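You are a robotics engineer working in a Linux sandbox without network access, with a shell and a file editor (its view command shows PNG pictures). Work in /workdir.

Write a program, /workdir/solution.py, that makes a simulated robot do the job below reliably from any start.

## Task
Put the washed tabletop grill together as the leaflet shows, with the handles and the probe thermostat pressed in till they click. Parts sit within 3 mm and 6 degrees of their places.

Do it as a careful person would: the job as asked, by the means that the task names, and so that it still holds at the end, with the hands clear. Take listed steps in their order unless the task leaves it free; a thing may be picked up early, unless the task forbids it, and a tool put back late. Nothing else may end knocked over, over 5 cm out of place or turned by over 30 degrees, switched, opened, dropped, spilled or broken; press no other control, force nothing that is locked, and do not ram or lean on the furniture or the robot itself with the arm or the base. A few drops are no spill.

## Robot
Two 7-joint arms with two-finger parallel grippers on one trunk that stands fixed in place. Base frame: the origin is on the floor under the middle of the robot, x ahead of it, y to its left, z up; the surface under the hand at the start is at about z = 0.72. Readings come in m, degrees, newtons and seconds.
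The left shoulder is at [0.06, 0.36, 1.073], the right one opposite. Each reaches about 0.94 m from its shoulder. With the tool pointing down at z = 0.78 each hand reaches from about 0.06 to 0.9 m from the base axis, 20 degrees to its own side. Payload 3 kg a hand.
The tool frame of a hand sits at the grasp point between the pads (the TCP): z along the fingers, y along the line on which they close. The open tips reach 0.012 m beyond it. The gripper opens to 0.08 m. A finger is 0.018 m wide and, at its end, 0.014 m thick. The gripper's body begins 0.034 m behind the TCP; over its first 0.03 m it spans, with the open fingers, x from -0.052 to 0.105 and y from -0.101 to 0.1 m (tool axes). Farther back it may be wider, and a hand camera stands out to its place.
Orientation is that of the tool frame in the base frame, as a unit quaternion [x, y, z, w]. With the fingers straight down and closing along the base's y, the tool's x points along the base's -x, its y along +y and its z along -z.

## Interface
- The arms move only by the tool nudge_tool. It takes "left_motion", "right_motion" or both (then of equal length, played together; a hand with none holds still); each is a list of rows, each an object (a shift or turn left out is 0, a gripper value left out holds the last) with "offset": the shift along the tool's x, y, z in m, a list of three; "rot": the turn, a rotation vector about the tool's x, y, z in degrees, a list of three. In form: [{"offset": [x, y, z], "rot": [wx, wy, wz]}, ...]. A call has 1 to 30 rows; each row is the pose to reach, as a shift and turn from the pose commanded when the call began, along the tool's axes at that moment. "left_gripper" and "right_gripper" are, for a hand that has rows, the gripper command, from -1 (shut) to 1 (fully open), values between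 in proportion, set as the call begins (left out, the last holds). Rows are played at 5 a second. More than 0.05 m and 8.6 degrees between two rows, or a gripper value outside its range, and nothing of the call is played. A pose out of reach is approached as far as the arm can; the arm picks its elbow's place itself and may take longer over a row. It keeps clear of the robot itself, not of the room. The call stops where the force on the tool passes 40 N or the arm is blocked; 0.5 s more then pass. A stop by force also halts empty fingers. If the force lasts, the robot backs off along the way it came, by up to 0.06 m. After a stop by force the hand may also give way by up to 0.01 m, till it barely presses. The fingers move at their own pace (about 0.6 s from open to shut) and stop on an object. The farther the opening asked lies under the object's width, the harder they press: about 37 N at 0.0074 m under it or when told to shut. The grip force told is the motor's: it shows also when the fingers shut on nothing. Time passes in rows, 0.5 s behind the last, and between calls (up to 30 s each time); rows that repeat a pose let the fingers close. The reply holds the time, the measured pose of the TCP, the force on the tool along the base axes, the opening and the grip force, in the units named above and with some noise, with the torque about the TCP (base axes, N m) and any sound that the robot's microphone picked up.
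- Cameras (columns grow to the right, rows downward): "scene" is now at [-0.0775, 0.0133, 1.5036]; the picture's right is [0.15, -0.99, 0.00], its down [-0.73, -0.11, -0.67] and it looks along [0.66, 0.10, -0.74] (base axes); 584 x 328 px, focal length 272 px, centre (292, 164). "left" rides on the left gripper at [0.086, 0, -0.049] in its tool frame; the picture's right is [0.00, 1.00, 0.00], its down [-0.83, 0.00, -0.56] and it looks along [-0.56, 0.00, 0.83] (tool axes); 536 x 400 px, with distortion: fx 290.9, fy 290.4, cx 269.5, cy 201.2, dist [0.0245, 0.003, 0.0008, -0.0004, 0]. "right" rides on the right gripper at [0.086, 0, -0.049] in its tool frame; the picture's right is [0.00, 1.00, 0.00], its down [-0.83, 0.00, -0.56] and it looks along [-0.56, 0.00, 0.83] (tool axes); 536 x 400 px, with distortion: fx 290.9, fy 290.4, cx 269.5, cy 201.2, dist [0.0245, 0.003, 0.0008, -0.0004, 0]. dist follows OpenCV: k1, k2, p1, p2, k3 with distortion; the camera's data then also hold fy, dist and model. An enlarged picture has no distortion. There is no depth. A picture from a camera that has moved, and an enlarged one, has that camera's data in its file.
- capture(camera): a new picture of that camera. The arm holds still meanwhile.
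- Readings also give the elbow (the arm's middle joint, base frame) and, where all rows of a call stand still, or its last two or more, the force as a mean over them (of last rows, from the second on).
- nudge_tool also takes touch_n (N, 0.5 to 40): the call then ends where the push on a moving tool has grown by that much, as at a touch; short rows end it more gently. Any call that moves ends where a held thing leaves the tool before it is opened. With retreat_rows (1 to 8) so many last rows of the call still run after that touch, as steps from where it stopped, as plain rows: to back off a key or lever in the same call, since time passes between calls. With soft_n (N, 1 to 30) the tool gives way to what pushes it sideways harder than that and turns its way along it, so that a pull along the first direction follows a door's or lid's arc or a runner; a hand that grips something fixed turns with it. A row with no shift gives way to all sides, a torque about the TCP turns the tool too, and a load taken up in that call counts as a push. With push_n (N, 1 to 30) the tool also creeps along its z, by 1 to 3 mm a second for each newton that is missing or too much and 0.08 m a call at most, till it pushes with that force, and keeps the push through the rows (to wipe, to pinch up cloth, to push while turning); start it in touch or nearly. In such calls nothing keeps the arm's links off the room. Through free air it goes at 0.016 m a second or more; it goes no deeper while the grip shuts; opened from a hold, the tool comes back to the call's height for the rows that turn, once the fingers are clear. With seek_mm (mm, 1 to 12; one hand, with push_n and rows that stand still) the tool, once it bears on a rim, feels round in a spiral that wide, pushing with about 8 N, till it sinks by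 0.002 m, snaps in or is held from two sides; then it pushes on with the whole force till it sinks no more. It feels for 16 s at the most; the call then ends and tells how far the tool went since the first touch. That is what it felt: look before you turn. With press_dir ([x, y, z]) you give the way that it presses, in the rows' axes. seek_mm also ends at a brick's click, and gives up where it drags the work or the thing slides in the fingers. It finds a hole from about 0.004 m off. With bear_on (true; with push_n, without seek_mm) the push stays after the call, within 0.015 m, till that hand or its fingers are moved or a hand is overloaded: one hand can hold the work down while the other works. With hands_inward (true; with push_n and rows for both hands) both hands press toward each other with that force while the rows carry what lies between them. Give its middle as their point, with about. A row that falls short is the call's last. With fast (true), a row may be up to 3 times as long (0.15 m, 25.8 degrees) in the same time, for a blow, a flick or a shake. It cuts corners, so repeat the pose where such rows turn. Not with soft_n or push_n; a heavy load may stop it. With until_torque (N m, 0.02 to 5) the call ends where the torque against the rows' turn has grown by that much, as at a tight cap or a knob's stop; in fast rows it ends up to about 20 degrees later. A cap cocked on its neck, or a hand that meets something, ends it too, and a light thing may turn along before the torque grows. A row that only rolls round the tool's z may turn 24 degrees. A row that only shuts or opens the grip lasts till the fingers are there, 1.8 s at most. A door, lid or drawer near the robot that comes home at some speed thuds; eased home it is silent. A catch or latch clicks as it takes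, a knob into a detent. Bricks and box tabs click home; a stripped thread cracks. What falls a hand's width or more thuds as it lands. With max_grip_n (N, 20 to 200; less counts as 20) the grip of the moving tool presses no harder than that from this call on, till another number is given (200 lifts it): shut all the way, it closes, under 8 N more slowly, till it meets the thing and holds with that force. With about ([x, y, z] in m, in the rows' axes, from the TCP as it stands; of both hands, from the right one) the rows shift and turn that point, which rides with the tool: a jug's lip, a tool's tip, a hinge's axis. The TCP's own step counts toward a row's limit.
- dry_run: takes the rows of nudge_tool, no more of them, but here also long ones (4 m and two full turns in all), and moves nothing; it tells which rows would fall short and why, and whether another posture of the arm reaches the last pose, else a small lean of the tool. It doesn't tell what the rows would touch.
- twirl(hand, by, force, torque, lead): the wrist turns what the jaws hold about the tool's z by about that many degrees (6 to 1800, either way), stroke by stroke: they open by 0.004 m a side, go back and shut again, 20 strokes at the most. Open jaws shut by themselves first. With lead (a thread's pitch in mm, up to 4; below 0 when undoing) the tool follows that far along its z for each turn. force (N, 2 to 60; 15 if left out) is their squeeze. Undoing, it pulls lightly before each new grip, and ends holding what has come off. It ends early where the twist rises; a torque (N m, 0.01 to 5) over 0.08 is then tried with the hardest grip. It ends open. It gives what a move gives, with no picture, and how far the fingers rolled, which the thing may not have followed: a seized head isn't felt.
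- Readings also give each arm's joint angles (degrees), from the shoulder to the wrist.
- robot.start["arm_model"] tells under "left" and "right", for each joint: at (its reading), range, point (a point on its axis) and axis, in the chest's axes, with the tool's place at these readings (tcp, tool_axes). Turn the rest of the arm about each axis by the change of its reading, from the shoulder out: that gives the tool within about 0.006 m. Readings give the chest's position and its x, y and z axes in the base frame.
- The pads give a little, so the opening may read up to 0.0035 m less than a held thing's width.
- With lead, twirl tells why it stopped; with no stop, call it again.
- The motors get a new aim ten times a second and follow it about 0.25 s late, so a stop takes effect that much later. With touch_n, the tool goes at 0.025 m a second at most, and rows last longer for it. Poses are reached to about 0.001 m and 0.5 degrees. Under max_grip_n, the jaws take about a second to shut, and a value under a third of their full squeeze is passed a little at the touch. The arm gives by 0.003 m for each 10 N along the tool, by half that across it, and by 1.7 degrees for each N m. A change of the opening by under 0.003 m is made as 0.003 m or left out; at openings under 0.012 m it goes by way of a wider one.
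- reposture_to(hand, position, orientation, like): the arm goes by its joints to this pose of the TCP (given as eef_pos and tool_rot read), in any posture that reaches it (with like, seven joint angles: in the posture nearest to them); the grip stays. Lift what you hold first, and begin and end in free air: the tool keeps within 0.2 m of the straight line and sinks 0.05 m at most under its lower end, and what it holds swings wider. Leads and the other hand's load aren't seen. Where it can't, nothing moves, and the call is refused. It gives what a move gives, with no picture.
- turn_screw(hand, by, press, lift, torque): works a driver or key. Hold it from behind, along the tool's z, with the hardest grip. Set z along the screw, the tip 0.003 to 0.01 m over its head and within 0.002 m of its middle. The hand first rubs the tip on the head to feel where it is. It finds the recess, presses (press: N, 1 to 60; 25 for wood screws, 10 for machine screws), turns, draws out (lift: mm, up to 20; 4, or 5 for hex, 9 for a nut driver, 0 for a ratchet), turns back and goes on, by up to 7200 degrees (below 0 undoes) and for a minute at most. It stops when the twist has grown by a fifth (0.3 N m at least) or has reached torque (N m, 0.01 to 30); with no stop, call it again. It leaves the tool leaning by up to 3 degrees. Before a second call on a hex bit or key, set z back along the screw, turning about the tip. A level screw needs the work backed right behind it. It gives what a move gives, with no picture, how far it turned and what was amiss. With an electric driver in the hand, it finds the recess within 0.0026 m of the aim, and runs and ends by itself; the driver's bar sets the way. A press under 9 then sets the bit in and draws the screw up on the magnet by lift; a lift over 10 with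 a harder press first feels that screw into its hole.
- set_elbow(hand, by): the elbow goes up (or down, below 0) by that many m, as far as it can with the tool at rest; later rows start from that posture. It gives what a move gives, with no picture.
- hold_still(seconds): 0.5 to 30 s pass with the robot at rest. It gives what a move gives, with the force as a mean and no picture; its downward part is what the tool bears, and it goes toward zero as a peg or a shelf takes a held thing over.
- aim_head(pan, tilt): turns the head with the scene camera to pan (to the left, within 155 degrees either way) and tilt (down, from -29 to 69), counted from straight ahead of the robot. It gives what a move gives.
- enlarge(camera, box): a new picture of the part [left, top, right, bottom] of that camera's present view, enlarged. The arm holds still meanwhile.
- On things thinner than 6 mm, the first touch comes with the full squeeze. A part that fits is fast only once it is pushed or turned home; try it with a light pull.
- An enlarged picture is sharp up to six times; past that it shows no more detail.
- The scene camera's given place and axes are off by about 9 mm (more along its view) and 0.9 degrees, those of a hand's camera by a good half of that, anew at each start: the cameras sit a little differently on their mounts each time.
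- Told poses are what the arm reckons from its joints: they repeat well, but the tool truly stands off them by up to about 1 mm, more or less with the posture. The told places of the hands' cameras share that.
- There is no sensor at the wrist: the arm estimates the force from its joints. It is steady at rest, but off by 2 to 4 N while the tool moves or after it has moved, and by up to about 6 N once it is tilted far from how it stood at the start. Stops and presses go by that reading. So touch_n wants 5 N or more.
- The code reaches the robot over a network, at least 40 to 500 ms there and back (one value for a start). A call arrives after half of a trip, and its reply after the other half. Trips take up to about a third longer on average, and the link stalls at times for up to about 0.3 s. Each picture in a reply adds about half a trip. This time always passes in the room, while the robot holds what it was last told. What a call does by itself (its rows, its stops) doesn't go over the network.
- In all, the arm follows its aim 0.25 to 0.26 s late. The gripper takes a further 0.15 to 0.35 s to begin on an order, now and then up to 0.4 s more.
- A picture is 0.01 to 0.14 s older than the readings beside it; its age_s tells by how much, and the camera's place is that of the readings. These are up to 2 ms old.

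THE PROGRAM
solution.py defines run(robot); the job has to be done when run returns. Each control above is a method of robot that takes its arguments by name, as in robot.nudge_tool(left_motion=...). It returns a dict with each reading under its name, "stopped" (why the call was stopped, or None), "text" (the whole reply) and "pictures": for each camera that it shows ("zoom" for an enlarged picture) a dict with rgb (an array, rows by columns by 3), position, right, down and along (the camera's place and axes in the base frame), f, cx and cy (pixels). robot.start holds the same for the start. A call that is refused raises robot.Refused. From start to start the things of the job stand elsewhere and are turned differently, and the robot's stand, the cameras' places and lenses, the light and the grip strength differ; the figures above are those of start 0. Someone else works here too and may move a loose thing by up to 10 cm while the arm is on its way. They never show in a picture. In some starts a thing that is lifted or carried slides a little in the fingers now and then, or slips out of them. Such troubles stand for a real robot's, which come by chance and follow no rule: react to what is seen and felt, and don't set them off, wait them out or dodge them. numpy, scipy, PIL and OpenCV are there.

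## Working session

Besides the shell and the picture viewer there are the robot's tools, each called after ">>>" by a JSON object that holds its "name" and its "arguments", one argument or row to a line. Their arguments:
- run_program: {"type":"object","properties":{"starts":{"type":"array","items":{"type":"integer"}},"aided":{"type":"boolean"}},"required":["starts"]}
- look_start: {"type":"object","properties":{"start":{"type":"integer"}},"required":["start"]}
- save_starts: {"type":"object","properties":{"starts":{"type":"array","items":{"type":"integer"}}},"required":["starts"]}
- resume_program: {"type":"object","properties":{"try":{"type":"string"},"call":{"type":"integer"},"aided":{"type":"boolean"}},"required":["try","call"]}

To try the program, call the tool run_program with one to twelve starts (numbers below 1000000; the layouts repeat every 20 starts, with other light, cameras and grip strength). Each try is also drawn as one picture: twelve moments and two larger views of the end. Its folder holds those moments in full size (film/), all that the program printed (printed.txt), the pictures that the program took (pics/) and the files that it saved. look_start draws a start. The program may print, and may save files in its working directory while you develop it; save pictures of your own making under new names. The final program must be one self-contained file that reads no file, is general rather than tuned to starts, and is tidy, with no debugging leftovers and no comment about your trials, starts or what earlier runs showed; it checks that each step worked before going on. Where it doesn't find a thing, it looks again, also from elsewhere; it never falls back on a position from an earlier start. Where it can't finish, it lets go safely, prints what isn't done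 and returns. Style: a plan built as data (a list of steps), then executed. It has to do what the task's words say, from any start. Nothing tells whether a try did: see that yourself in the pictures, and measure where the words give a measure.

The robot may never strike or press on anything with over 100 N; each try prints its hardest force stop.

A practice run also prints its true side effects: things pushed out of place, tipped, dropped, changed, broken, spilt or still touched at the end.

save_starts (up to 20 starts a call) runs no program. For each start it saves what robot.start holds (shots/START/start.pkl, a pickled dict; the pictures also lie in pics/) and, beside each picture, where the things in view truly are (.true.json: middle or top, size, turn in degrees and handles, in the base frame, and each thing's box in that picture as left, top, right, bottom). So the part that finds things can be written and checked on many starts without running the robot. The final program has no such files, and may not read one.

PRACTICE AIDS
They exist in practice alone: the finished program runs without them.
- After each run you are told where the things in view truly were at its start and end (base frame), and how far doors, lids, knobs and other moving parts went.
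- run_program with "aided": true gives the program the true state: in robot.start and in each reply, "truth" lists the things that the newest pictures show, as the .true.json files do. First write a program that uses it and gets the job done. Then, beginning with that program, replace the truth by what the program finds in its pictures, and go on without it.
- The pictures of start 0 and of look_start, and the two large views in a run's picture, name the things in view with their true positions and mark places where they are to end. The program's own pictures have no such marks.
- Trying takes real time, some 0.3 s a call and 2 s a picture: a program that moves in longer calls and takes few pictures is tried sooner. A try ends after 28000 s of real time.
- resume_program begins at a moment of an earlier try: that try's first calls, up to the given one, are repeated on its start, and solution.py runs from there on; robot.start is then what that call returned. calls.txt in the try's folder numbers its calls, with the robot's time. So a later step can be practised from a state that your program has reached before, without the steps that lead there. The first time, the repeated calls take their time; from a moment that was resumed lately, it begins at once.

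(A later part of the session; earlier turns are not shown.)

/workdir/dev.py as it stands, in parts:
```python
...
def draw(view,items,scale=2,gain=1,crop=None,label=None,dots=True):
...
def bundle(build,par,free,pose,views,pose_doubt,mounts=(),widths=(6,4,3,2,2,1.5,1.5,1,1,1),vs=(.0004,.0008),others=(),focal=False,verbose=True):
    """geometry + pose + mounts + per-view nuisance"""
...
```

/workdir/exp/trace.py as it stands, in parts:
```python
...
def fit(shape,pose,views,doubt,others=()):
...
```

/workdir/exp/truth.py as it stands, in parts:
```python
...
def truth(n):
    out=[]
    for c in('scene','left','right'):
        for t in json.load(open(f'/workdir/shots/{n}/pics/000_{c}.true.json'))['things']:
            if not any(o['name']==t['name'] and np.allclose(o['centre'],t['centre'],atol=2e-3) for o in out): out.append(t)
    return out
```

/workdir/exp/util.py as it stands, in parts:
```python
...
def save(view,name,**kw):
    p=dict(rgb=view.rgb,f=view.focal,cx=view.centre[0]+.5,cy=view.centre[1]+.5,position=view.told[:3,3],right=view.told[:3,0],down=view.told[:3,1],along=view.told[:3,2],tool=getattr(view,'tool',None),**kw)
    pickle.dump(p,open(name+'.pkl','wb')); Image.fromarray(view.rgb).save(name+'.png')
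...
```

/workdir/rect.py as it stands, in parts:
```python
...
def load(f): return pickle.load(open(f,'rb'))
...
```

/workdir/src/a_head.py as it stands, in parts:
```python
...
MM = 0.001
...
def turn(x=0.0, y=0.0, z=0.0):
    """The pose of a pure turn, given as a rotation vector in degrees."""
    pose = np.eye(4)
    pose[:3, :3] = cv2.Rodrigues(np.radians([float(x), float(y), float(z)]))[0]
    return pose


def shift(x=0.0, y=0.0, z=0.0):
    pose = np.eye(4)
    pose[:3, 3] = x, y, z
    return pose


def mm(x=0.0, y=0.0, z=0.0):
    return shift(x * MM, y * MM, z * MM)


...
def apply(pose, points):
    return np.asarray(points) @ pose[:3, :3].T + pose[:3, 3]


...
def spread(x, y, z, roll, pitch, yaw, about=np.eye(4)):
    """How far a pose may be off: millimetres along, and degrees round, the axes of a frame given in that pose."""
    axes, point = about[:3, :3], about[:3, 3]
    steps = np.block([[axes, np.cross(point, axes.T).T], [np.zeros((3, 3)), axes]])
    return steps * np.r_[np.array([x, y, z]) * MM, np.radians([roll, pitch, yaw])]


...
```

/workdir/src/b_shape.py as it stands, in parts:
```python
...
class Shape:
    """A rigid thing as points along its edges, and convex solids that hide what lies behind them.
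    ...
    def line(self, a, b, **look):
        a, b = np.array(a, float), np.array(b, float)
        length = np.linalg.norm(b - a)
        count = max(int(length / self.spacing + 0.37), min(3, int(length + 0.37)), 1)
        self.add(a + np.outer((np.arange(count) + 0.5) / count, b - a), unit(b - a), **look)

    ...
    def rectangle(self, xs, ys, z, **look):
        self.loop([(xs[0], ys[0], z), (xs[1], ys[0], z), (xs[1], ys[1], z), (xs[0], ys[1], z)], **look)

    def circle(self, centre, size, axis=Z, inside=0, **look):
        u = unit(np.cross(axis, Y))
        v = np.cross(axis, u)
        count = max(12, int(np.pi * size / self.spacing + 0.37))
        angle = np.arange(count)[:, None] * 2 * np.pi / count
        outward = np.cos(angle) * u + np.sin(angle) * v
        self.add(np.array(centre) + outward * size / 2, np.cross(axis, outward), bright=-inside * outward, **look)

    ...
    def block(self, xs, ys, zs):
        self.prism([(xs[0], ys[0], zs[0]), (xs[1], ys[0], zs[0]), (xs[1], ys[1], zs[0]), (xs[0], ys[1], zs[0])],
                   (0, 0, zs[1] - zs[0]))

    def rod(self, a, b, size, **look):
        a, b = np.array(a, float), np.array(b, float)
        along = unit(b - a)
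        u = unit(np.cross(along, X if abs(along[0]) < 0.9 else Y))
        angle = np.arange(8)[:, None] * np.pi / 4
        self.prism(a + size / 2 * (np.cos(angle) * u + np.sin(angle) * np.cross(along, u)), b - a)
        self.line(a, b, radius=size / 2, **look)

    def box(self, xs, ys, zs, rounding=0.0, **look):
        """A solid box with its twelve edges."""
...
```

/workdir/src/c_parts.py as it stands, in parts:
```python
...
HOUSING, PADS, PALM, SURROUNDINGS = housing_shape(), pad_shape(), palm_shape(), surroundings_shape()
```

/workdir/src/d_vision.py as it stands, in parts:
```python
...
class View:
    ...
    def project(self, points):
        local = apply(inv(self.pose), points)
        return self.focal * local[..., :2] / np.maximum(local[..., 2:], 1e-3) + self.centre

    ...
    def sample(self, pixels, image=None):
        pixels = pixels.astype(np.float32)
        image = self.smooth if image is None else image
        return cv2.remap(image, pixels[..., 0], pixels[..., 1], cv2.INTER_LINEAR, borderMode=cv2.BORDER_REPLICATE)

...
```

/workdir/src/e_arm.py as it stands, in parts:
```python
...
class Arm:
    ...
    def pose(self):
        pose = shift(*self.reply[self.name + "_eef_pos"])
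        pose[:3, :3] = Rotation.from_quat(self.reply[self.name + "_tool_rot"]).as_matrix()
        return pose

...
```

View /workdir/tmp/a.png

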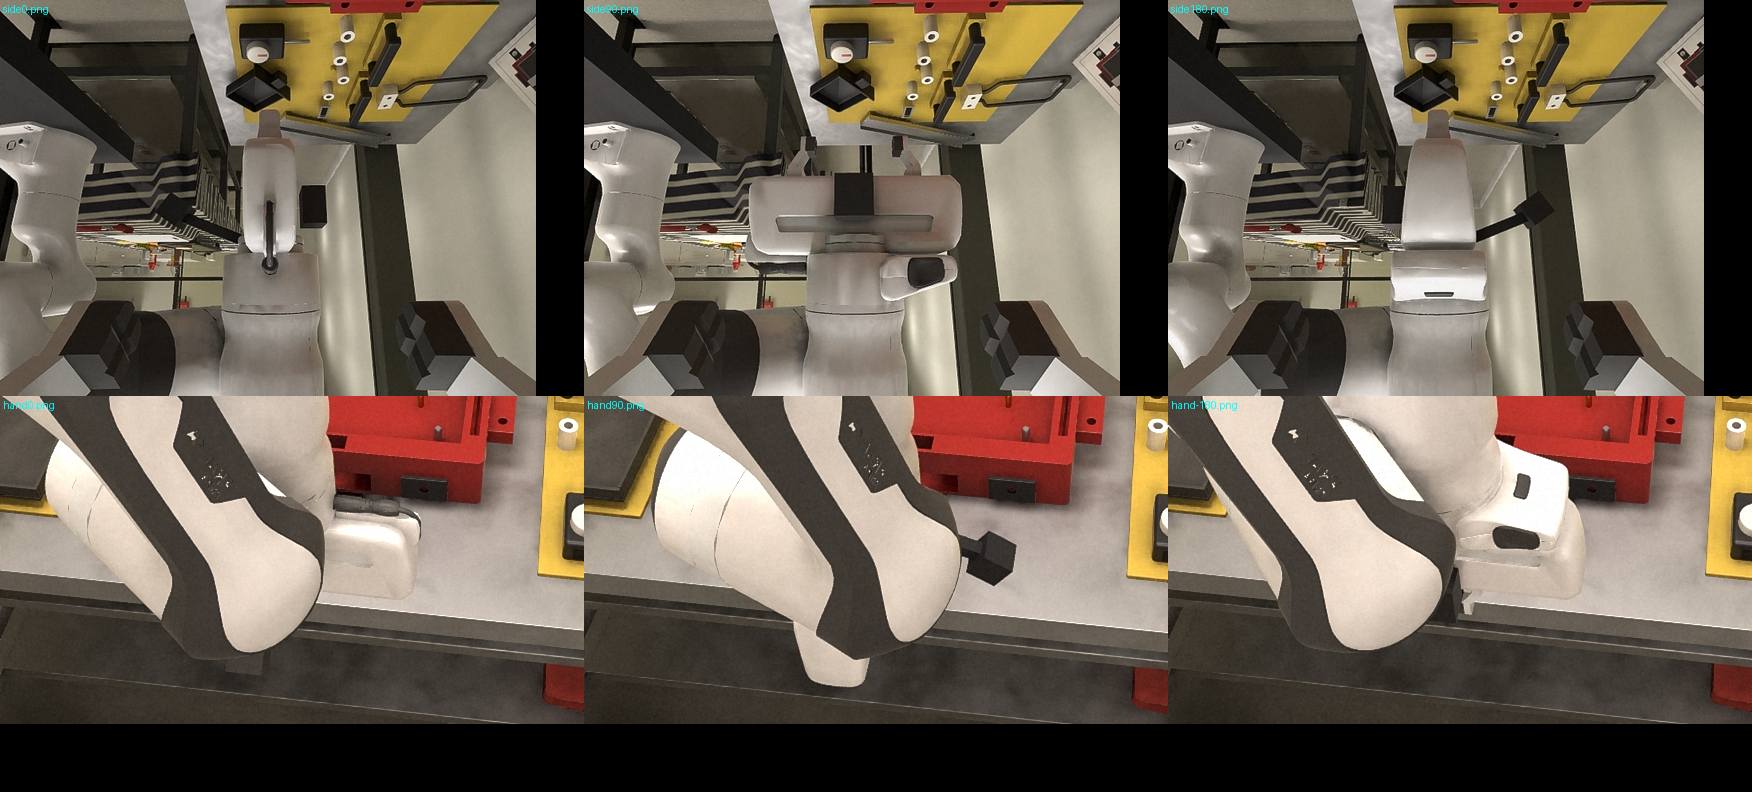

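```bash
cd /workdir
ls runs/005_start0/*.pkl runs/006_start5/*.pkl | xargs -n1 basename | tr '\n' ' '; cat exp/cal.py; grep -n "def thermo" -A14 exp/m_p.py; grep -n "def cup" -A22 exp/m_p.py | head -60
```

```text
cup_0_0_0.pkl cup_0_60_0.pkl cup_170_34_0.pkl cup_90_34_0.pkl cup_90_65_0.pkl elem_0_0_0.pkl elem_0_60_0.pkl elem_170_34_0.pkl elem_90_34_0.pkl elem_90_65_0.pkl guard_-30_50_0.pkl guard_-30_50_1.pkl guard_-30_50_2.pkl guard_-70_40_0.pkl guard_-70_40_1.pkl guard_-70_40_2.pkl guard_0_34_0.pkl guard_0_34_1.pkl guard_0_34_2.pkl guard_0_55_0.pkl guard_0_55_1.pkl guard_0_55_2.pkl handle_0_0_0.pkl handle_0_60_0.pkl handle_170_34_0.pkl handle_90_34_0.pkl handle_90_65_0.pkl hous_-130_34_0.pkl hous_-180_10_0.pkl hous_-180_34_0.pkl hous_-70_34_0.pkl hous_-90_20_0.pkl hous_0_0_0.pkl hous_0_20_0.pkl hous_0_34_0.pkl hous_0_60_0.pkl hous_70_34_0.pkl ins_0_0_0.pkl ins_0_60_0.pkl ins_170_34_0.pkl ins_90_34_0.pkl ins_90_65_0.pkl plate_-70_34_0.pkl plate_-70_70_0.pkl plate_0_0_0.pkl plate_0_40_0.pkl plate_30_70_0.pkl plate_80_34_0.pkl refl_-70_34_0.pkl refl_-70_70_0.pkl refl_0_0_0.pkl refl_0_40_0.pkl refl_0_65_0.pkl refl_80_34_0.pkl thermo_0_0_0.pkl thermo_0_60_0.pkl thermo_170_34_0.pkl thermo_90_34_0.pkl thermo_90_65_0.pkl warm_0_0_0.pkl warm_0_60_0.pkl warm_170_34_0.pkl warm_90_34_0.pkl warm_90_65_0.pkl chute_r_0_8.pkl chute_r_180_45.pkl chute_r_90_50.pkl cup_r_0_8.pkl cup_r_180_45.pkl cup_r_90_50.pkl elem_r_-70_50.pkl elem_r_0_45.pkl elem_r_0_8.pkl elem_r_180_45.pkl elem_r_90_50.pkl handle_r_0_8.pkl handle_r_180_45.pkl handle_r_90_50.pkl hous_l_-120_34.pkl hous_l_-180_25.pkl hous_l_-50_30.pkl hous_l_0_15.pkl hous_l_60_34.pkl hous_r_-50_30.pkl hous_r_0_15.pkl hous_r_10_48.pkl hous_r_120_34.pkl hous_r_180_25.pkl hous_r_60_34.pkl leaf_l_-60_34.pkl leaf_l_-90_34.pkl leaf_l_0_45.pkl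 plate_l_-180_45.pkl plate_l_-70_40.pkl plate_l_0_8.pkl rack_l_-60_30.pkl rack_l_0_15.pkl rack_l_0_45.pkl rack_l_50_30.pkl refl_l_-180_45.pkl refl_l_-70_40.pkl refl_l_0_40.pkl refl_l_0_8.pkl refl_l_90_45.pkl slot_r_0_30.pkl slot_r_90_15.pkl thermo_r_0_8.pkl thermo_r_180_45.pkl warm_r_0_8.pkl warm_r_180_45.pkl warm_r_90_50.pkl from dev import *
import time
def cal(run,h,pos,pat='hous_%s_*.pkl'):
    M=np.eye(4); names=sorted(glob.glob(f'runs/{run}/'+pat%h)); views=[View(load(f),M) for f in names]; f0=views[0].focal
    H=housing_shape(); pose=shift(*pos,.72); S=[]; t=time.time()
    for v in views:
        c=search(v,H,pose,(60,63),.03,np.arange(-3,3.1,1),keep=3,grid=1.5)
        fs=[fit(H,p,[v],spread(4,4,6,.8,.8,.8)) for p in c]; print([round(f.score,2) for f in fs])
        S.append(max(fs,key=lambda f:f.score).pose)
    told=[v.told for v in views]
    pose,k,ok=calibrate(H,pose,spread(20,20,10,.3,.3,5),views,S)
    print('pose',pose[:3,3]*1000,np.degrees(as_step(pose)[3:]),'mount',as_step(M)[:3]*1000,np.degrees(as_step(M)[3:]),k,ok,time.time()-t)
    print([ (v.told[:3,3]-t[:3,3])*1000 for v,t in zip(views,told)])
    pickle.dump((M,k),open(f'runs/{run}/cal_{h}.p','wb'))
def V(run,name,h=None):
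    h=h or name.split('_')[1]; M,k=pickle.load(open(f'runs/{run}/cal_{h}.p','rb'))
    p=load(f'runs/{run}/{name}.pkl'); v=View(p,M); v.focal*=k; v.name=name; v.p=p; return v
def VS(run,pat,h=None): return [V(run,f.split('/')[-1][:-4],h) for f in sorted(glob.glob(f'runs/{run}/{pat}.pkl'))]
def rv(v,pose,xr,yr,res,plane='xy',**kw):
    ax={'x':0,'y':1,'z':2}
    p=dict(rgb=v.rgb,f=v.focal,cx=v.centre[0]+.5,cy=v.centre[1]+.5,position=v.pose[:3,3],right=v.pose[:3,0],down=v.pose[:3,1],along=v.pose[:3,2])
    return rect(p,pose[:3,3],pose[:3,ax[plane[0]]],pose[:3,ax[plane[1]]],xr,yr,res,**kw)
if __name__=='__main__':
    cal('006_start5','l',(.515,.065)); cal('006_start5','r',(.515,.065)); cal('005_start0','l',(.615,.265),'hous%.0s_*.pkl')
24:def thermo(**k):
25-    p=NS(**k); s=Shape(2)
26-    s.box((p.x0,0),(-p.w,p.w),(0,p.h),rounding=p.r,glare=-1)
27-    s.rod((0,0,p.pz),(p.pl-2,0,p.pz),p.pd)
28-    s.rod((p.dx,0,p.h),(p.dx,0,p.dh-1),p.dd); s.circle((p.dx,0,p.dh-.5),p.dd-.5,inside=1)
29-    s.rectangle((p.m0,p.m1),(-p.mw,p.mw),p.dh,inside=-1)
30-    s.line((p.pl,-.6,p.pz),(p.pl,.6,p.pz))
31-    return s
32-def handle(**k):
33-    p=NS(**k); s=Shape(2)
34-    s.box((-p.l,p.l),(-p.w,p.w),(p.z,46),rounding=p.r,glare=-1)
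35-    for i in(1,-1): s.rod((i*p.lx,0,p.z0),(i*p.lx,0,p.z),p.d,glare=-1); s.circle((i*p.lx,0,p.z0),p.d,inside=-1)
36-    return s
37-def elem(**k):
38-    p=NS(**k); s=Shape(2)
12:def cup(**k):
13-    p=NS(**k); s=Shape(2)
14-    s.block((-27,p.x1-1.8),(-p.w+1.8,p.w-1.8),(p.z0+.6,p.h-.5))
15-    for sg in(1,-1):
16-        s.line((p.x0+7,sg*(p.w-.5),p.h-.5),(p.x1-7,sg*(p.w-.5),p.h-.5),radius=.5,faces=(sg*Y,Z),glare=-1)
17-        s.line((p.x0+7,sg*(p.wb-2),p.z0+2),(p.x1-7,sg*(p.wb-2),p.z0+2),radius=2,faces=(sg*Y,-Z),glare=-1)
18-        s.line((p.x1-p.r,sg*(p.w-p.r),3),(p.x1-p.r,sg*(p.w-p.r),p.h-1),radius=p.r,faces=(sg*Y,X),glare=-1)
19-    s.line((p.x1-.5,-p.w+7,p.h-.5),(p.x1-.5,p.w-7,p.h-.5),radius=.5,faces=(X,Z),glare=-1)
20-    s.line((p.xb-2,-p.w+7,p.z0+2),(p.xb-2,p.w-7,p.z0+2),radius=2,faces=(X,-Z),glare=-1)
21-    s.box((p.f0,p.f1),(-44,44),(0,26),rounding=1,glare=-1)
22-    s.box((-51.5,p.f0+2),(-p.kw,p.kw),(p.k0,p.k1),rounding=3,glare=-1)
23-    return s
24-def thermo(**k):
25-    p=NS(**k); s=Shape(2)
26-    s.box((p.x0,0),(-p.w,p.w),(0,p.h),rounding=p.r,glare=-1)
27-    s.rod((0,0,p.pz),(p.pl-2,0,p.pz),p.pd)
28-    s.rod((p.dx,0,p.h),(p.dx,0,p.dh-1),p.dd); s.circle((p.dx,0,p.dh-.5),p.dd-.5,inside=1)
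29-    s.rectangle((p.m0,p.m1),(-p.mw,p.mw),p.dh,inside=-1)
30-    s.line((p.pl,-.6,p.pz),(p.pl,.6,p.pz))
31-    return s
32-def handle(**k):
33-    p=NS(**k); s=Shape(2)
34-    s.box((-p.l,p.l),(-p.w,p.w),(p.z,46),rounding=p.r,glare=-1)
```

```bash
cd /workdir && cat > exp/t2.py <<'E'
from exp.cal import *
ims=[]
def rv2(v,pose,xr,yr,res,plane):
    ax={'x':0,'y':1,'z':2}; a=np.arange(xr[0],xr[1],res); b=np.arange(yr[1],yr[0],-res)
    P=np.zeros((len(b),len(a),3)); P[...,ax[plane[0]]]=a[None]*MM; P[...,ax[plane[1]]]=b[:,None]*MM
    im=v.sample(v.project(apply(pose,P)),v.rgb.astype('f4')); im=(255*(im/255)**.55).astype('u1').copy()
    for t in np.arange(np.ceil(xr[0]/10)*10,xr[1],10):
        c=int((t-xr[0])/res); cv2.line(im,(c,0),(c,8),(0,255,255)); cv2.putText(im,'%d'%t,(c-10,20),0,.35,(0,255,255))
    for t in np.arange(np.ceil(yr[0]/10)*10,yr[1],10):
        c=int((yr[1]-t)/res); cv2.line(im,(0,c),(8,c),(0,255,255)); cv2.putText(im,'%d'%t,(9,c+4),0,.35,(0,255,255))
    return im
if __name__=='__main__':
    for run,name,h,pos in(('005_start0','hous_0_60_0','l',(.615,.265)),('005_start0','hous_0_34_0','l',(.615,.265)),('006_start5','hous_r_10_48','r',(.515,.065))):
        v=V(run,name,h); f=fit(HOUSING,shift(*pos,.72),[v],spread(2,2,2,.3,.3,.3)); print(f.score,f.pose[:3,3])
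        ims.append(np.hstack([rv2(v,f.pose@mm(x=-104),(-125,-60),(0,50),.14,'yz'),rv2(v,f.pose@mm(x=-100),(-50,50),(0,50),.14,'yz')]))
    Image.fromarray(np.vstack(ims)).save('tmp/a.png')
E
./py exp/t2.py; cd runs/005_start0; python3 - <<'E'
import pickle,numpy as np
from PIL import Image
ims=[pickle.load(open(n+'.pkl','rb'))['rgb'] for n in('thermo_0_0_0','thermo_90_65_0','thermo_170_34_0','cup_0_60_0','cup_90_65_0','cup_170_34_0')]
ims=[(255*(i/255)**.6).astype('u1')[:396,:536] for i in ims]
Image.fromarray(np.vstack([np.hstack(ims[:3]),np.hstack(ims[3:])])).save('../../tmp/b.png')
E
```

```text
0.9409287023505222 [0.61 0.27 0.72]
0.9394470768117265 [0.61 0.27 0.72]
0.9125573779426316 [0.52 0.06 0.72]
```

View /workdir/tmp/a.png

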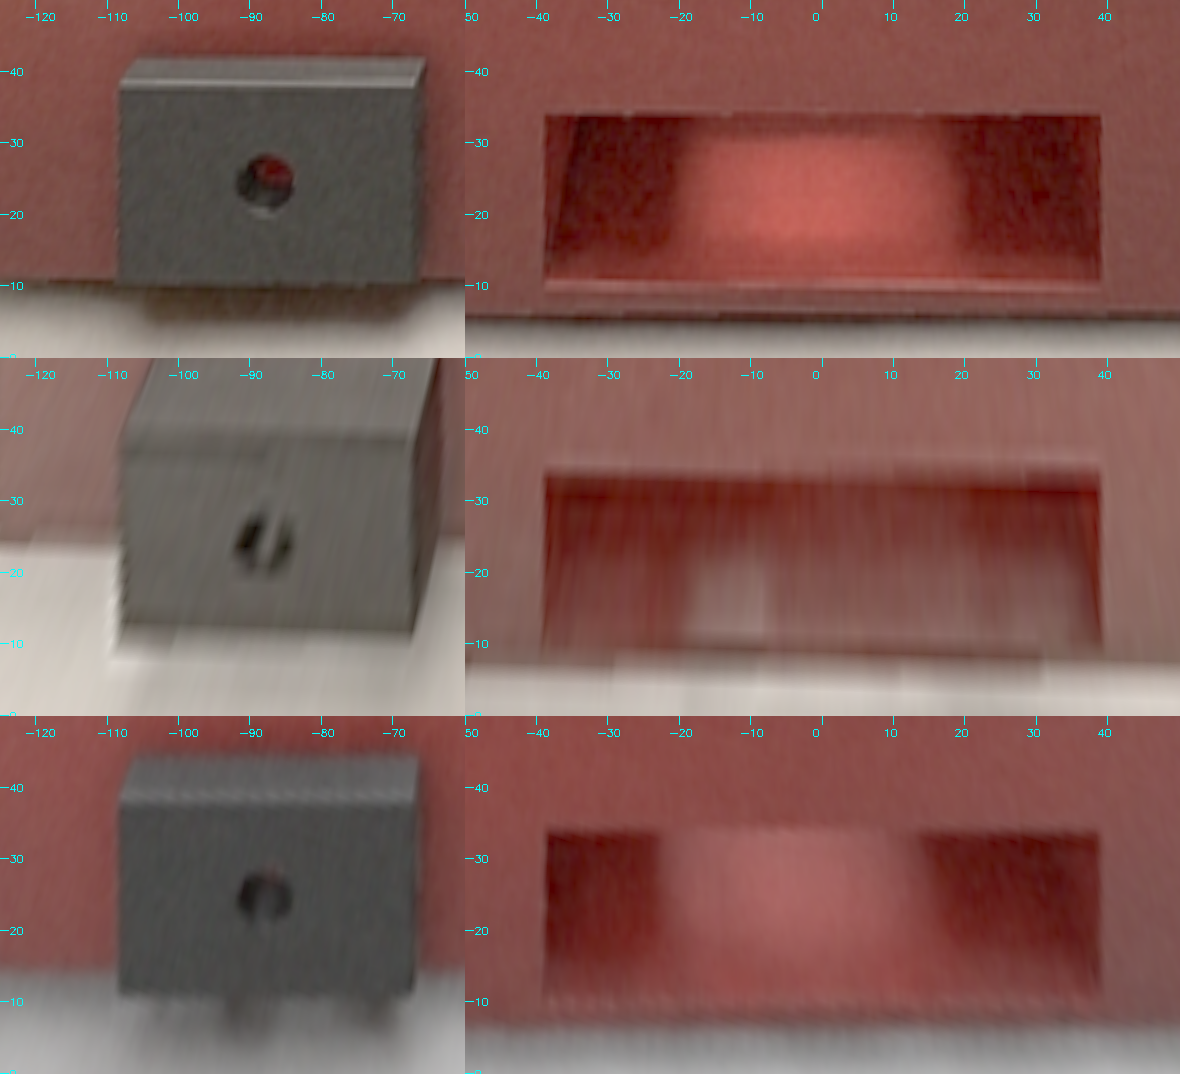

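View /workdir/tmp/b.png

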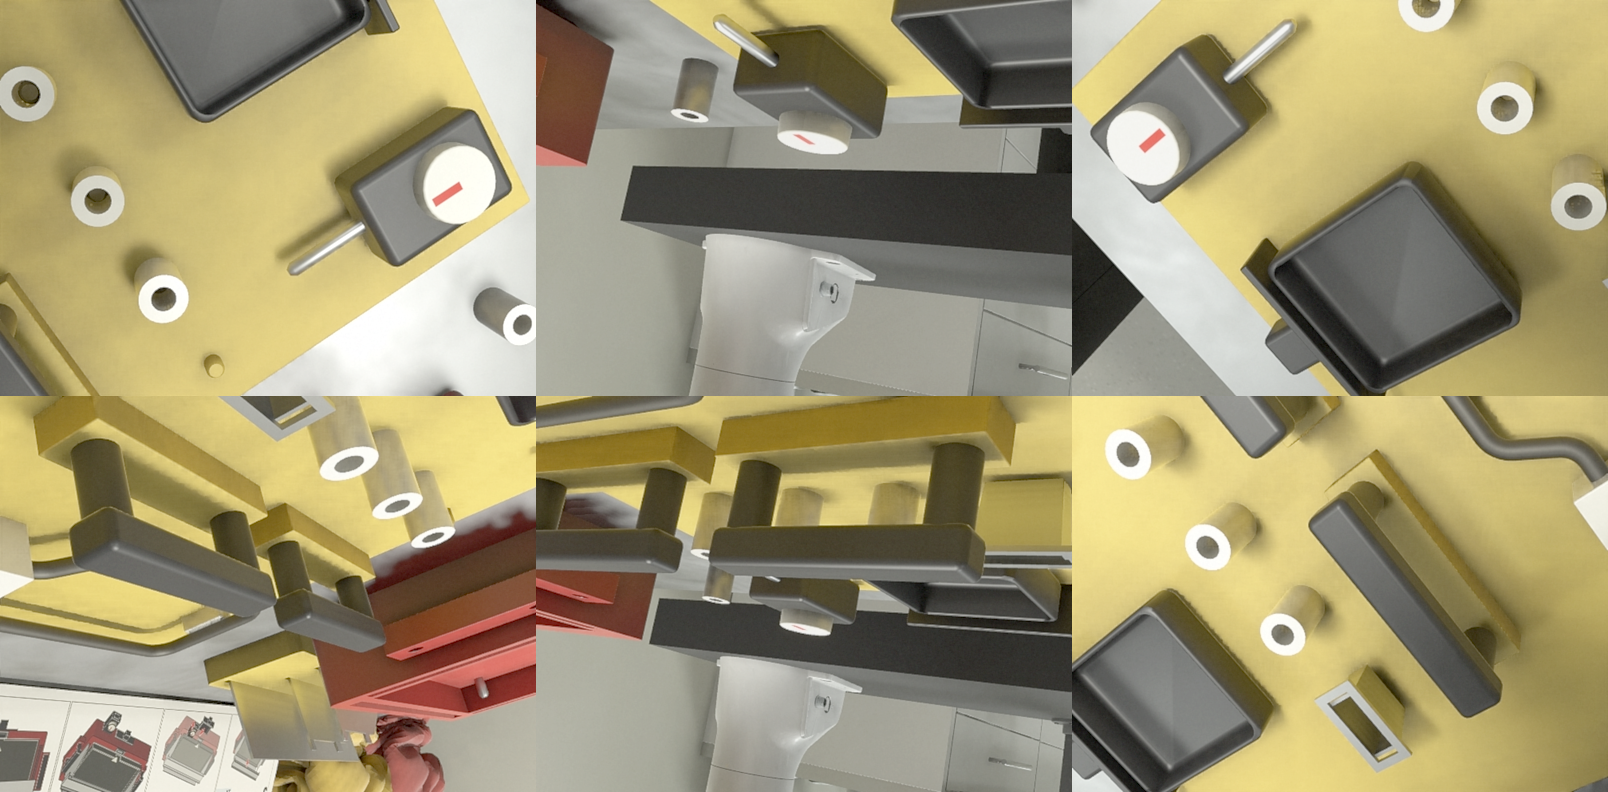

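```bash
cd /workdir && cat > exp/t3.py <<'E'
from exp.cal import *
from types import SimpleNamespace as NS
def thermo(**k):
    p=NS(**k); s=Shape(2)
    s.box((p.x0,0),(-p.w,p.w),(0,p.h),rounding=p.r,glare=-1)
    s.rod((0,0,p.pz),(p.pl-3,0,p.pz),p.pd)
    s.rod((p.dx,0,p.h),(p.dx,0,p.dh-.5),p.dd,glare=1); s.circle((p.dx,0,p.dh),p.dd-.5,inside=1)
    s.rectangle((p.m0,p.m1),(-p.mw,p.mw),p.dh,inside=-1)
    s.line((p.pl,-.6,p.pz),(p.pl,.6,p.pz))
    return s
def cup(**k):
    p=NS(**k); s=Shape(2)
    s.block((-27,p.x1-1.8),(-p.w+1.8,p.w-1.8),(p.z0+.6,p.fz-.3))
    for sg in(1,-1):
        s.block((-27,p.x1-1.8),sorted((sg*(p.w-1.5),sg*(p.wi+.3))),(2,p.h-.6))
        s.line((-20,sg*(p.w-.5),p.h-.5),(44,sg*(p.w-.5),p.h-.5),radius=.5,faces=(sg*Y,Z),glare=-1)
        s.line((-20,sg*(p.wb-2),p.z0+2),(44,sg*(p.wb-2),p.z0+2),radius=2,faces=(sg*Y,-Z),glare=-1)
        s.line((p.x1-p.r,sg*(p.w-p.r),3),(p.x1-p.r,sg*(p.w-p.r),p.h-1),radius=p.r,faces=(sg*Y,X),glare=-1)
        s.line((-20,sg*p.wi,p.h-.3),(44,sg*p.wi,p.h-.3),bright=sg*Y)
    s.block((p.xi+.3,p.x1-1.5),(-34,34),(2,p.h-.6))
    s.line((p.xi,-30,p.h-.3),(p.xi,30,p.h-.3),bright=X); s.line((p.xf,-30,p.h-.3),(p.xf,30,p.h-.3),bright=-X)
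    s.line((p.x1-.5,-30,p.h-.5),(p.x1-.5,30,p.h-.5),radius=.5,faces=(X,Z),glare=-1)
    s.line((p.xb-2,-30,p.z0+2),(p.xb-2,30,p.z0+2),radius=2,faces=(X,-Z),glare=-1)
    s.box((p.f0,p.f1),(-44,44),(0,26),rounding=1,glare=-1)
    s.box((-51.5,p.f0+2),(-p.kw,p.kw),(p.k0,p.k1),rounding=p.kr,glare=-1)
    s.line((p.f0,-42,25.7),(p.f0,42,25.7),bright=X) if 0 else 0
    return s
if __name__=='__main__':
    ims=[]
    for run,pats,h,H in(('005_start0',('thermo_*',),'l',(.615,.265)),('006_start5',('thermo_r*','cup_r*'),'r',(.515,.065))):
        views=[v for p in pats for v in VS(run,p,h)]
        P=dict(x0=-60,w=20,h=28,r=4,pz=14,pl=35,pd=5,dx=-36,dh=34,dd=30,m0=-35,m1=-23,mw=2)
        pose=shift(*H,.72)@mm(-96,-235,6)
        pose=fit(thermo(**P),pose,views,spread(4,4,1,1,1,2)).pose; print((pose[:3,3]-(*H,.72))*1000)
        P,pose=bundle(thermo,P,['x0','w','r','pz','pl','pd','dx','dh','dd','m0','m1','mw'],pose,views,[.003]*2+[.001]+[.002,.002,.03])
        ims+=[np.array(draw(v,[(thermo(**P),pose)],1.5,1.5))[:594] for v in views[:1]]
        P=dict(x1=51.4,w=37.5,z0=.5,fz=3,wi=34.5,h=21,wb=36.5,r=6,xi=48.4,xf=-23,xb=50.4,f0=-31,f1=-27.2,kw=11,k0=13,k1=22,kr=3)
        pose=shift(*H,.72)@(mm(-111,-340,6) if h=='l' else mm(-109,-347,6)@turn(z=-40))
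        pose=fit(cup(**P),pose,views,spread(3,3,1,1,1,2)).pose
        P,pose=bundle(cup,P,['x1','w','wi','h','wb','xi','xf','xb','f0','f1','kw','k0','k1','z0'],pose,views,[.003]*2+[.001]+[.002,.002,.03])
        ims+=[np.array(draw(v,[(cup(**P),pose)],1.5,1.5))[:594] for v in (views[2:3])]
    Image.fromarray(np.vstack([np.hstack(ims[:2]),np.hstack(ims[2:])])).save('tmp/a.png')
E
./py exp/t3.py
```

```text
[ -90.8  -231.43    5.01]
pose [524.71  34.5  723.72] [ 0.31 -1.32 -1.01]
x0=-59.52(0.2), w=19.68, r=5.17, pz=14.54, pl=33.27(0.3), pd=4.87, dx=-35.21, dh=36.30, dd=29.93, m0=-35.98(0.2), m1=-23.48(0.2), mw=1.89
views 193/0.11/0.33 115/0.28/0.25 195/0.22/0.37 178/0.55/0.25 178/0.60/0.25
pose [504.2  -68.42 722.75] [-0.77 -0.45  0.35]
x1=54.71(0.3), w=37.05, wi=35.13, h=22.50, wb=36.37, xi=52.88(0.3), xf=-19.01(0.3), xb=53.73(0.3), f0=-28.36(0.2), f1=-22.59(0.3), kw=10.73, k0=12.31(2.8), k1=22.31(0.3), z0=-0.33(0.3)
views 150/0.31/0.11 8/0.38/0.22 309/0.45/0.18 161/0.82/0.16 135/0.64/0.21
[ -94.99 -235.      5.44]
pose [ 419.78 -169.93  725.78] [ 0.11 -0.2  -0.08]
x0=-59.69, w=19.75, r=3.49(0.2), pz=14.70(0.3), pl=35.92(0.2), pd=5.04, dx=-35.57, dh=36.71, dd=30.33, m0=-35.61, m1=-22.99, mw=1.76
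views 180/0.87/0.14 183/0.67/0.20 42/1.00/0.19 30/0.77/0.12
pose [ 406.46 -282.56  728.1 ] [  0.05   0.07 -39.66]
x1=49.59, w=36.86, wi=34.68, h=19.86, wb=37.48, xi=47.73, xf=-25.07, xb=50.39, f0=-31.46, f1=-27.76, kw=10.47, k0=12.36(0.5), k1=22.25, z0=1.36(0.2)
views 80/0.65/0.17 22/0.77/0.17 343/0.81/0.17 314/0.53/0.19 313/0.72/0.20
```

View /workdir/tmp/a.png

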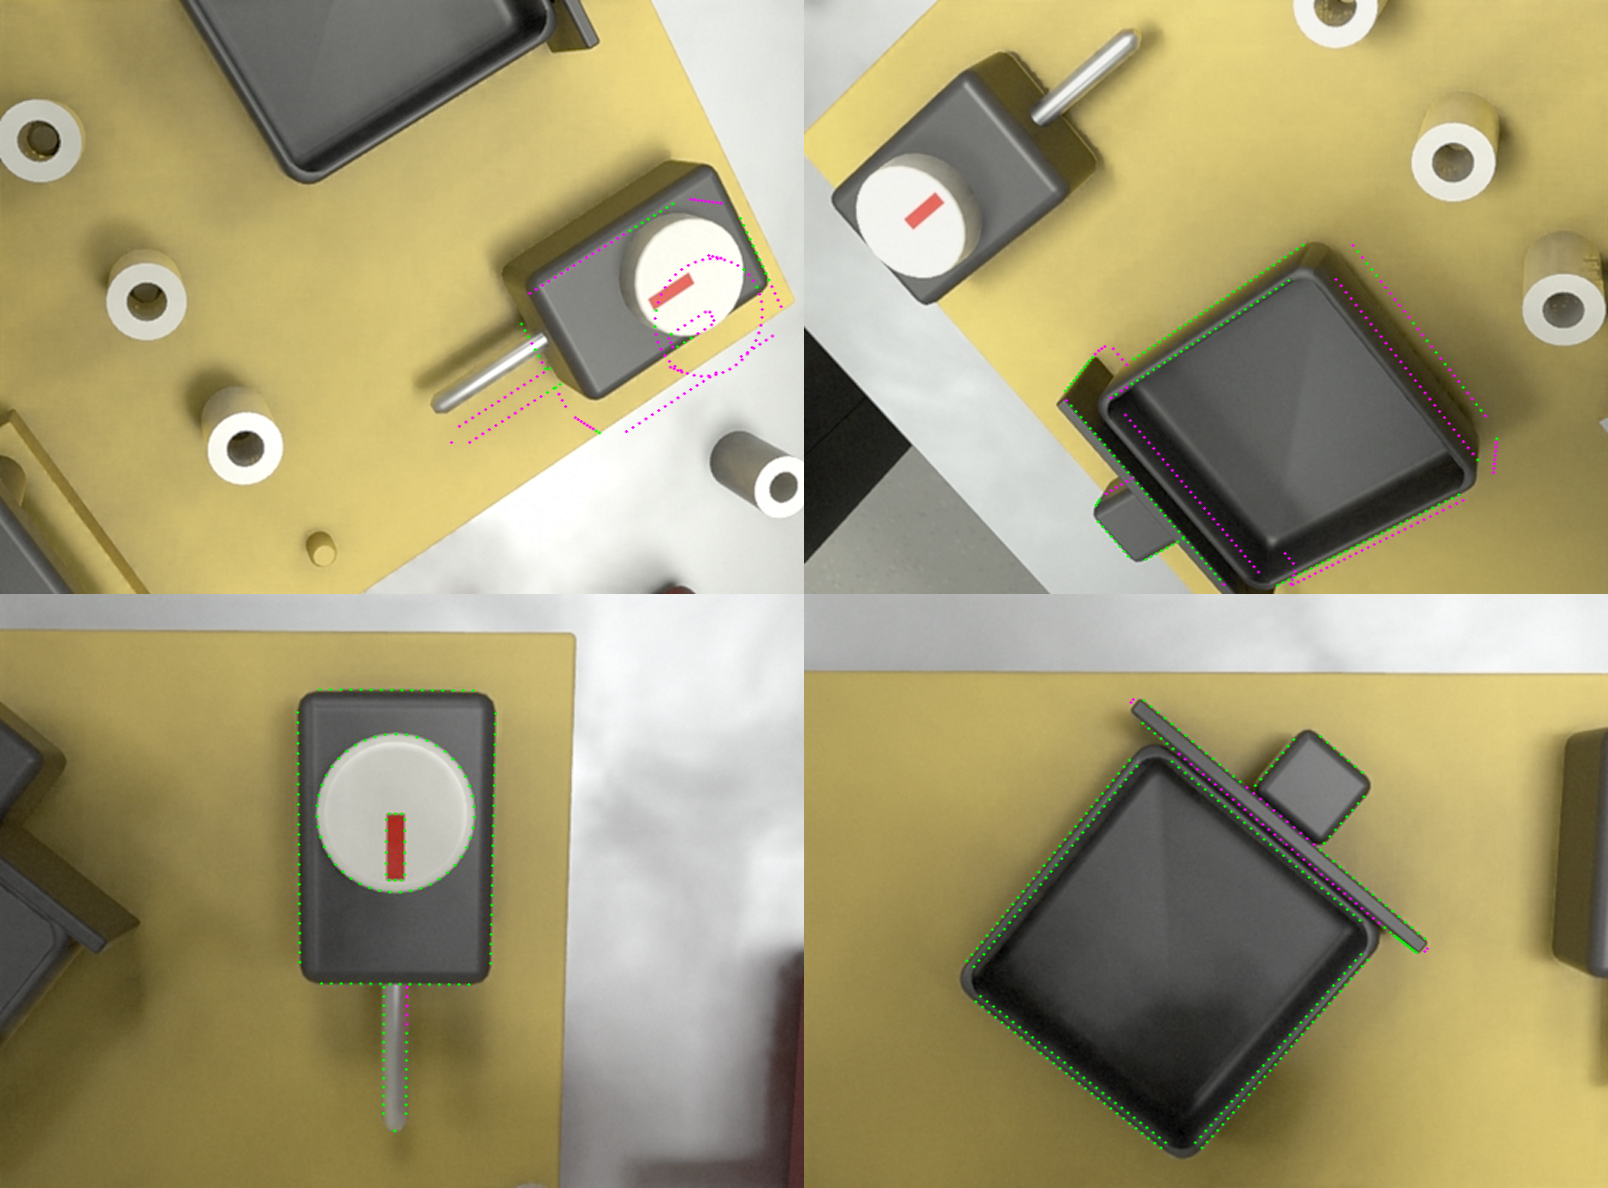

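```bash
cd /workdir && cat > exp/t4.py <<'E'
from exp.t3 import *
import exp.t3 as t3
def cup2(**k):
    p=NS(**k); s=Shape(2)
    s.block((-27,p.x1-1.8),(-p.w+1.8,p.w-1.8),(p.z0+.6,2.7))
    for sg in(1,-1):
        s.block((-27,p.x1-1.8),sorted((sg*(p.w-1.2),sg*(p.wi+.3))),(2,p.h-.6))
        s.line((-20,sg*(p.w-.5),p.h-.5),(44,sg*(p.w-.5),p.h-.5),radius=.5,faces=(sg*Y,Z),glare=-1)
        s.line((-20,sg*(p.w-2),p.z0+2),(44,sg*(p.w-2),p.z0+2),radius=2,faces=(sg*Y,-Z),glare=-1)
        s.line((p.x1-p.r,sg*(p.w-p.r),3),(p.x1-p.r,sg*(p.w-p.r),19),radius=p.r,faces=(sg*Y,X),glare=-1)
        s.line((-20,sg*p.wi,p.h-.3),(44,sg*p.wi,p.h-.3),bright=sg*Y)
    s.block((p.xi+.3,p.x1-1.2),(-34,34),(2,p.h-.6))
    s.line((p.xi,-30,p.h-.3),(p.xi,30,p.h-.3),bright=X); s.line((p.xf,-30,p.h-.3),(p.xf,30,p.h-.3),bright=-X)
    s.line((p.x1-.5,-30,p.h-.5),(p.x1-.5,30,p.h-.5),radius=.5,faces=(X,Z),glare=-1)
    s.line((p.x1-2,-30,p.z0+2),(p.x1-2,30,p.z0+2),radius=2,faces=(X,-Z),glare=-1)
    s.box((p.f0,p.f1),(-p.fw,p.fw),(p.fb,p.fh),rounding=.8,glare=-1)
    s.box((-51.5,p.f0+2),(-p.kw,p.kw),(p.k0,p.k1),rounding=p.kr,glare=-1)
    return s
views=[v for p in('thermo_r*','cup_r*','hous_r_10*','chute_r*') for v in VS('006_start5',p,'r')]
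P=dict(x1=50,w=37,z0=.3,wi=34.7,h=22,r=6,xi=47.7,xf=-25,f0=-31.4,f1=-27.7,fw=44,fb=0,fh=27,kw=10.6,k0=14,k1=24,kr=3)
pose=shift(.4065,-.28256,.726)@turn(z=-39.66)
P,pose=bundle(cup2,P,['x1','w','wi','h','xi','xf','f0','f1','fw','fb','fh','kw','k0','k1','z0'],pose,views,[.003]*2+[.0001]+[.01,.01,.03],verbose=2)
Image.fromarray(np.hstack([np.array(draw(v,[(cup2(**P),pose)],1.5,1.8))[:594] for v in views[3:5]])).save('tmp/a.png')
print([t for t in __import__('exp.truth').truth.truth(5) if 'cup' in t['name']])
E
./py exp/t4.py
```

```text
pose [ 406.61 -282.42  726.  ] [ -0.11  -0.13 -39.63]
x1=49.99(0.2), w=36.98, wi=34.86, h=21.58(0.3), xi=48.05(0.2), xf=-25.01, f0=-31.37, f1=-27.77, fw=43.97, fb=1.76(0.3), fh=27.72(0.3), kw=10.60, k0=15.97(0.4), k1=24.10(0.3), z0=1.84(0.3)
views 81/0.53/0.20 21/0.76/0.11 343/0.80/0.19 346/0.48/0.20 343/0.69/0.18 3/1.00/0.06
  nuis [0.03 0.24 0.05] [ 0.01 -0.01  0.  ]
  nuis [ 0.02  0.09 -0.04] [ 0. -0. -0.]
  nuis [ 0.12  0.24 -1.43] [-0.   -0.01  0.06]
  nuis [0.26 0.13 0.5 ] [-0.03  0.02 -0.04]
  nuis [-0.09 -0.65  0.46] [ 0.05  0.02 -0.02]
  nuis [0. 0. 0.] [0. 0. 0.]
  nuis [0. 0. 0.] [0. 0. 0.]
  nuis [-0.33 -0.05  0.4 ] [0.   0.03 0.  ]
  nuis [0. 0. 0.] [0. 0. 0.]
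[{'name': 'grease cup', 'centre': [0.406, -0.282, 0.739], 'size': [0.088, 0.103, 0.026], 'yaw': -130.0, 'tilt': 0, 'foot_top_z': [0.726, 0.752], 'box': [347, 177, 375, 202]}]
```

View /workdir/tmp/a.png

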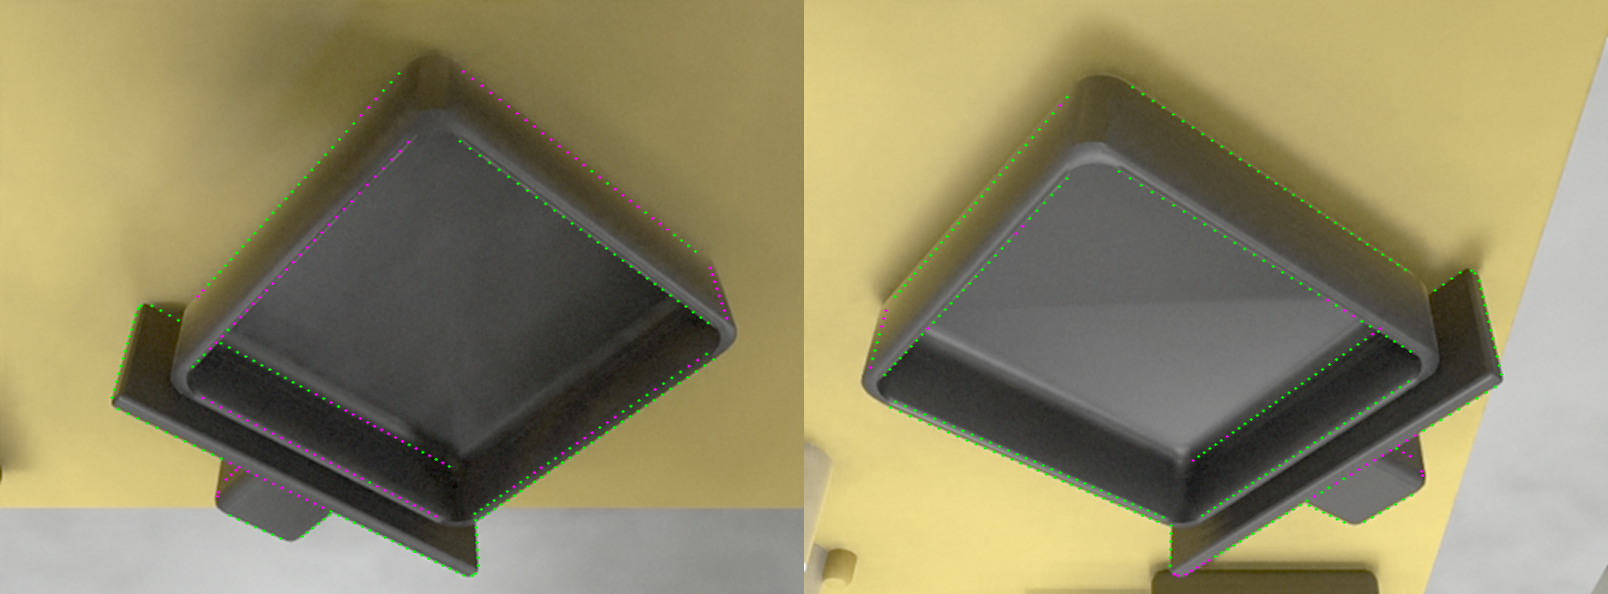

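```bash
cd /workdir && grep -h "SOUND" runs/010_start*/log.txt; grep -h "^edge" runs/011_start10/log.txt; head -c 600 runs/010_start0/calls.txt; grep -h "" runs/010_start0/calls.txt | sed -n '285,287p' | cut -c1-300; grep -rh "fell short\|falls short\|short" runs/00[5-9]*/log.txt runs/00[1-9]*/printed.txt 2>/dev/null | cut -c1-260 | sort | uniq -c | sort -rn | head -5
```

```text
   #286 SOUND ['heard: snap']
   #313 SOUND ['heard: snap']
   #284 SOUND ['heard: snap']
   #315 SOUND ['heard: snap']
edge stopped in row 8 (left hand): the force on the tool changed by as much as was asked; the commanded pose now lies on the row's line, as far along as the tool got [0.44 0.17 0.72]
1 3.0 s nudge_tool
2 5.1 s nudge_tool
3 5.5 s enlarge
4 6.1 s enlarge
5 9.5 s nudge_tool
6 9.9 s enlarge
7 10.5 s enlarge
8 14.4 s nudge_tool
9 14.8 s enlarge
10 19.7 s nudge_tool
11 20.0 s enlarge
12 23.8 s nudge_tool
13 24.1 s enlarge
14 29.8 s nudge_tool
15 34.1 s nudge_tool
16 34.5 s enlarge
17 35.1 s enlarge
18 38.4 s nudge_tool
19 38.8 s enlarge
20 42.2 s nudge_tool
21 42.6 s enlarge
22 47.8 s nudge_tool
23 48.2 s enlarge
24 51.6 s nudge_tool
25 52.0 s enlarge
26 55.5 s nudge_tool
27 55.9 s enlarge
28 66.8 s nudge_tool
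29 68.3 s nudge_tool
30 68.7 s enlarge
31 72.3 s nudge_tool
32 72.7 s285 597.9 s nudge_tool
286 601.2 s nudge_tool
287 604.1 s nudge_tool
      1 0.87 {'stopped': None, 'text': 'left hand would fall short: row 2 (row 2: the arm is stretched; short by 0.007 m and 0.0 degrees; no clear posture reaches the last pose from here; it does with the tool turned by [21.0, -21.0, 0.0] degrees about the base axes)'
```

```bash
cd /workdir && cat > exp/sheet.py <<'E'
import sys,glob
from PIL import Image,ImageDraw
sc=float(sys.argv[1]); cols=int(sys.argv[2]); fs=[f for p in sys.argv[3:] for f in sorted(glob.glob(p))]
ims=[Image.open(f).convert('RGB') for f in fs]; ims=[i.resize((int(i.width*sc),int(i.height*sc)),Image.LANCZOS).point(lambda v:255*(v/255)**.75) for i in ims]
for i,f in zip(ims,fs): ImageDraw.Draw(i).text((3,3),f.replace('runs/',''),fill=(0,255,255))
rows=[ims[i:i+cols] for i in range(0,len(ims),cols)]
out=Image.new('RGB',(max(sum(i.width for i in r) for r in rows),sum(max(i.height for i in r) for r in rows))); y=0
for r in rows:
    x=0
    for i in r: out.paste(i,(x,y)); x+=i.width
    y+=max(i.height for i in r)
out.save('/workdir/tmp/a.png'); print(out.size)
E
python3 exp/sheet.py .8 1 runs/010_start10/f068*.jpg runs/010_start10/f047*.jpg runs/010_start10/f099*.jpg
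```

```text
(1344, 1425)
```

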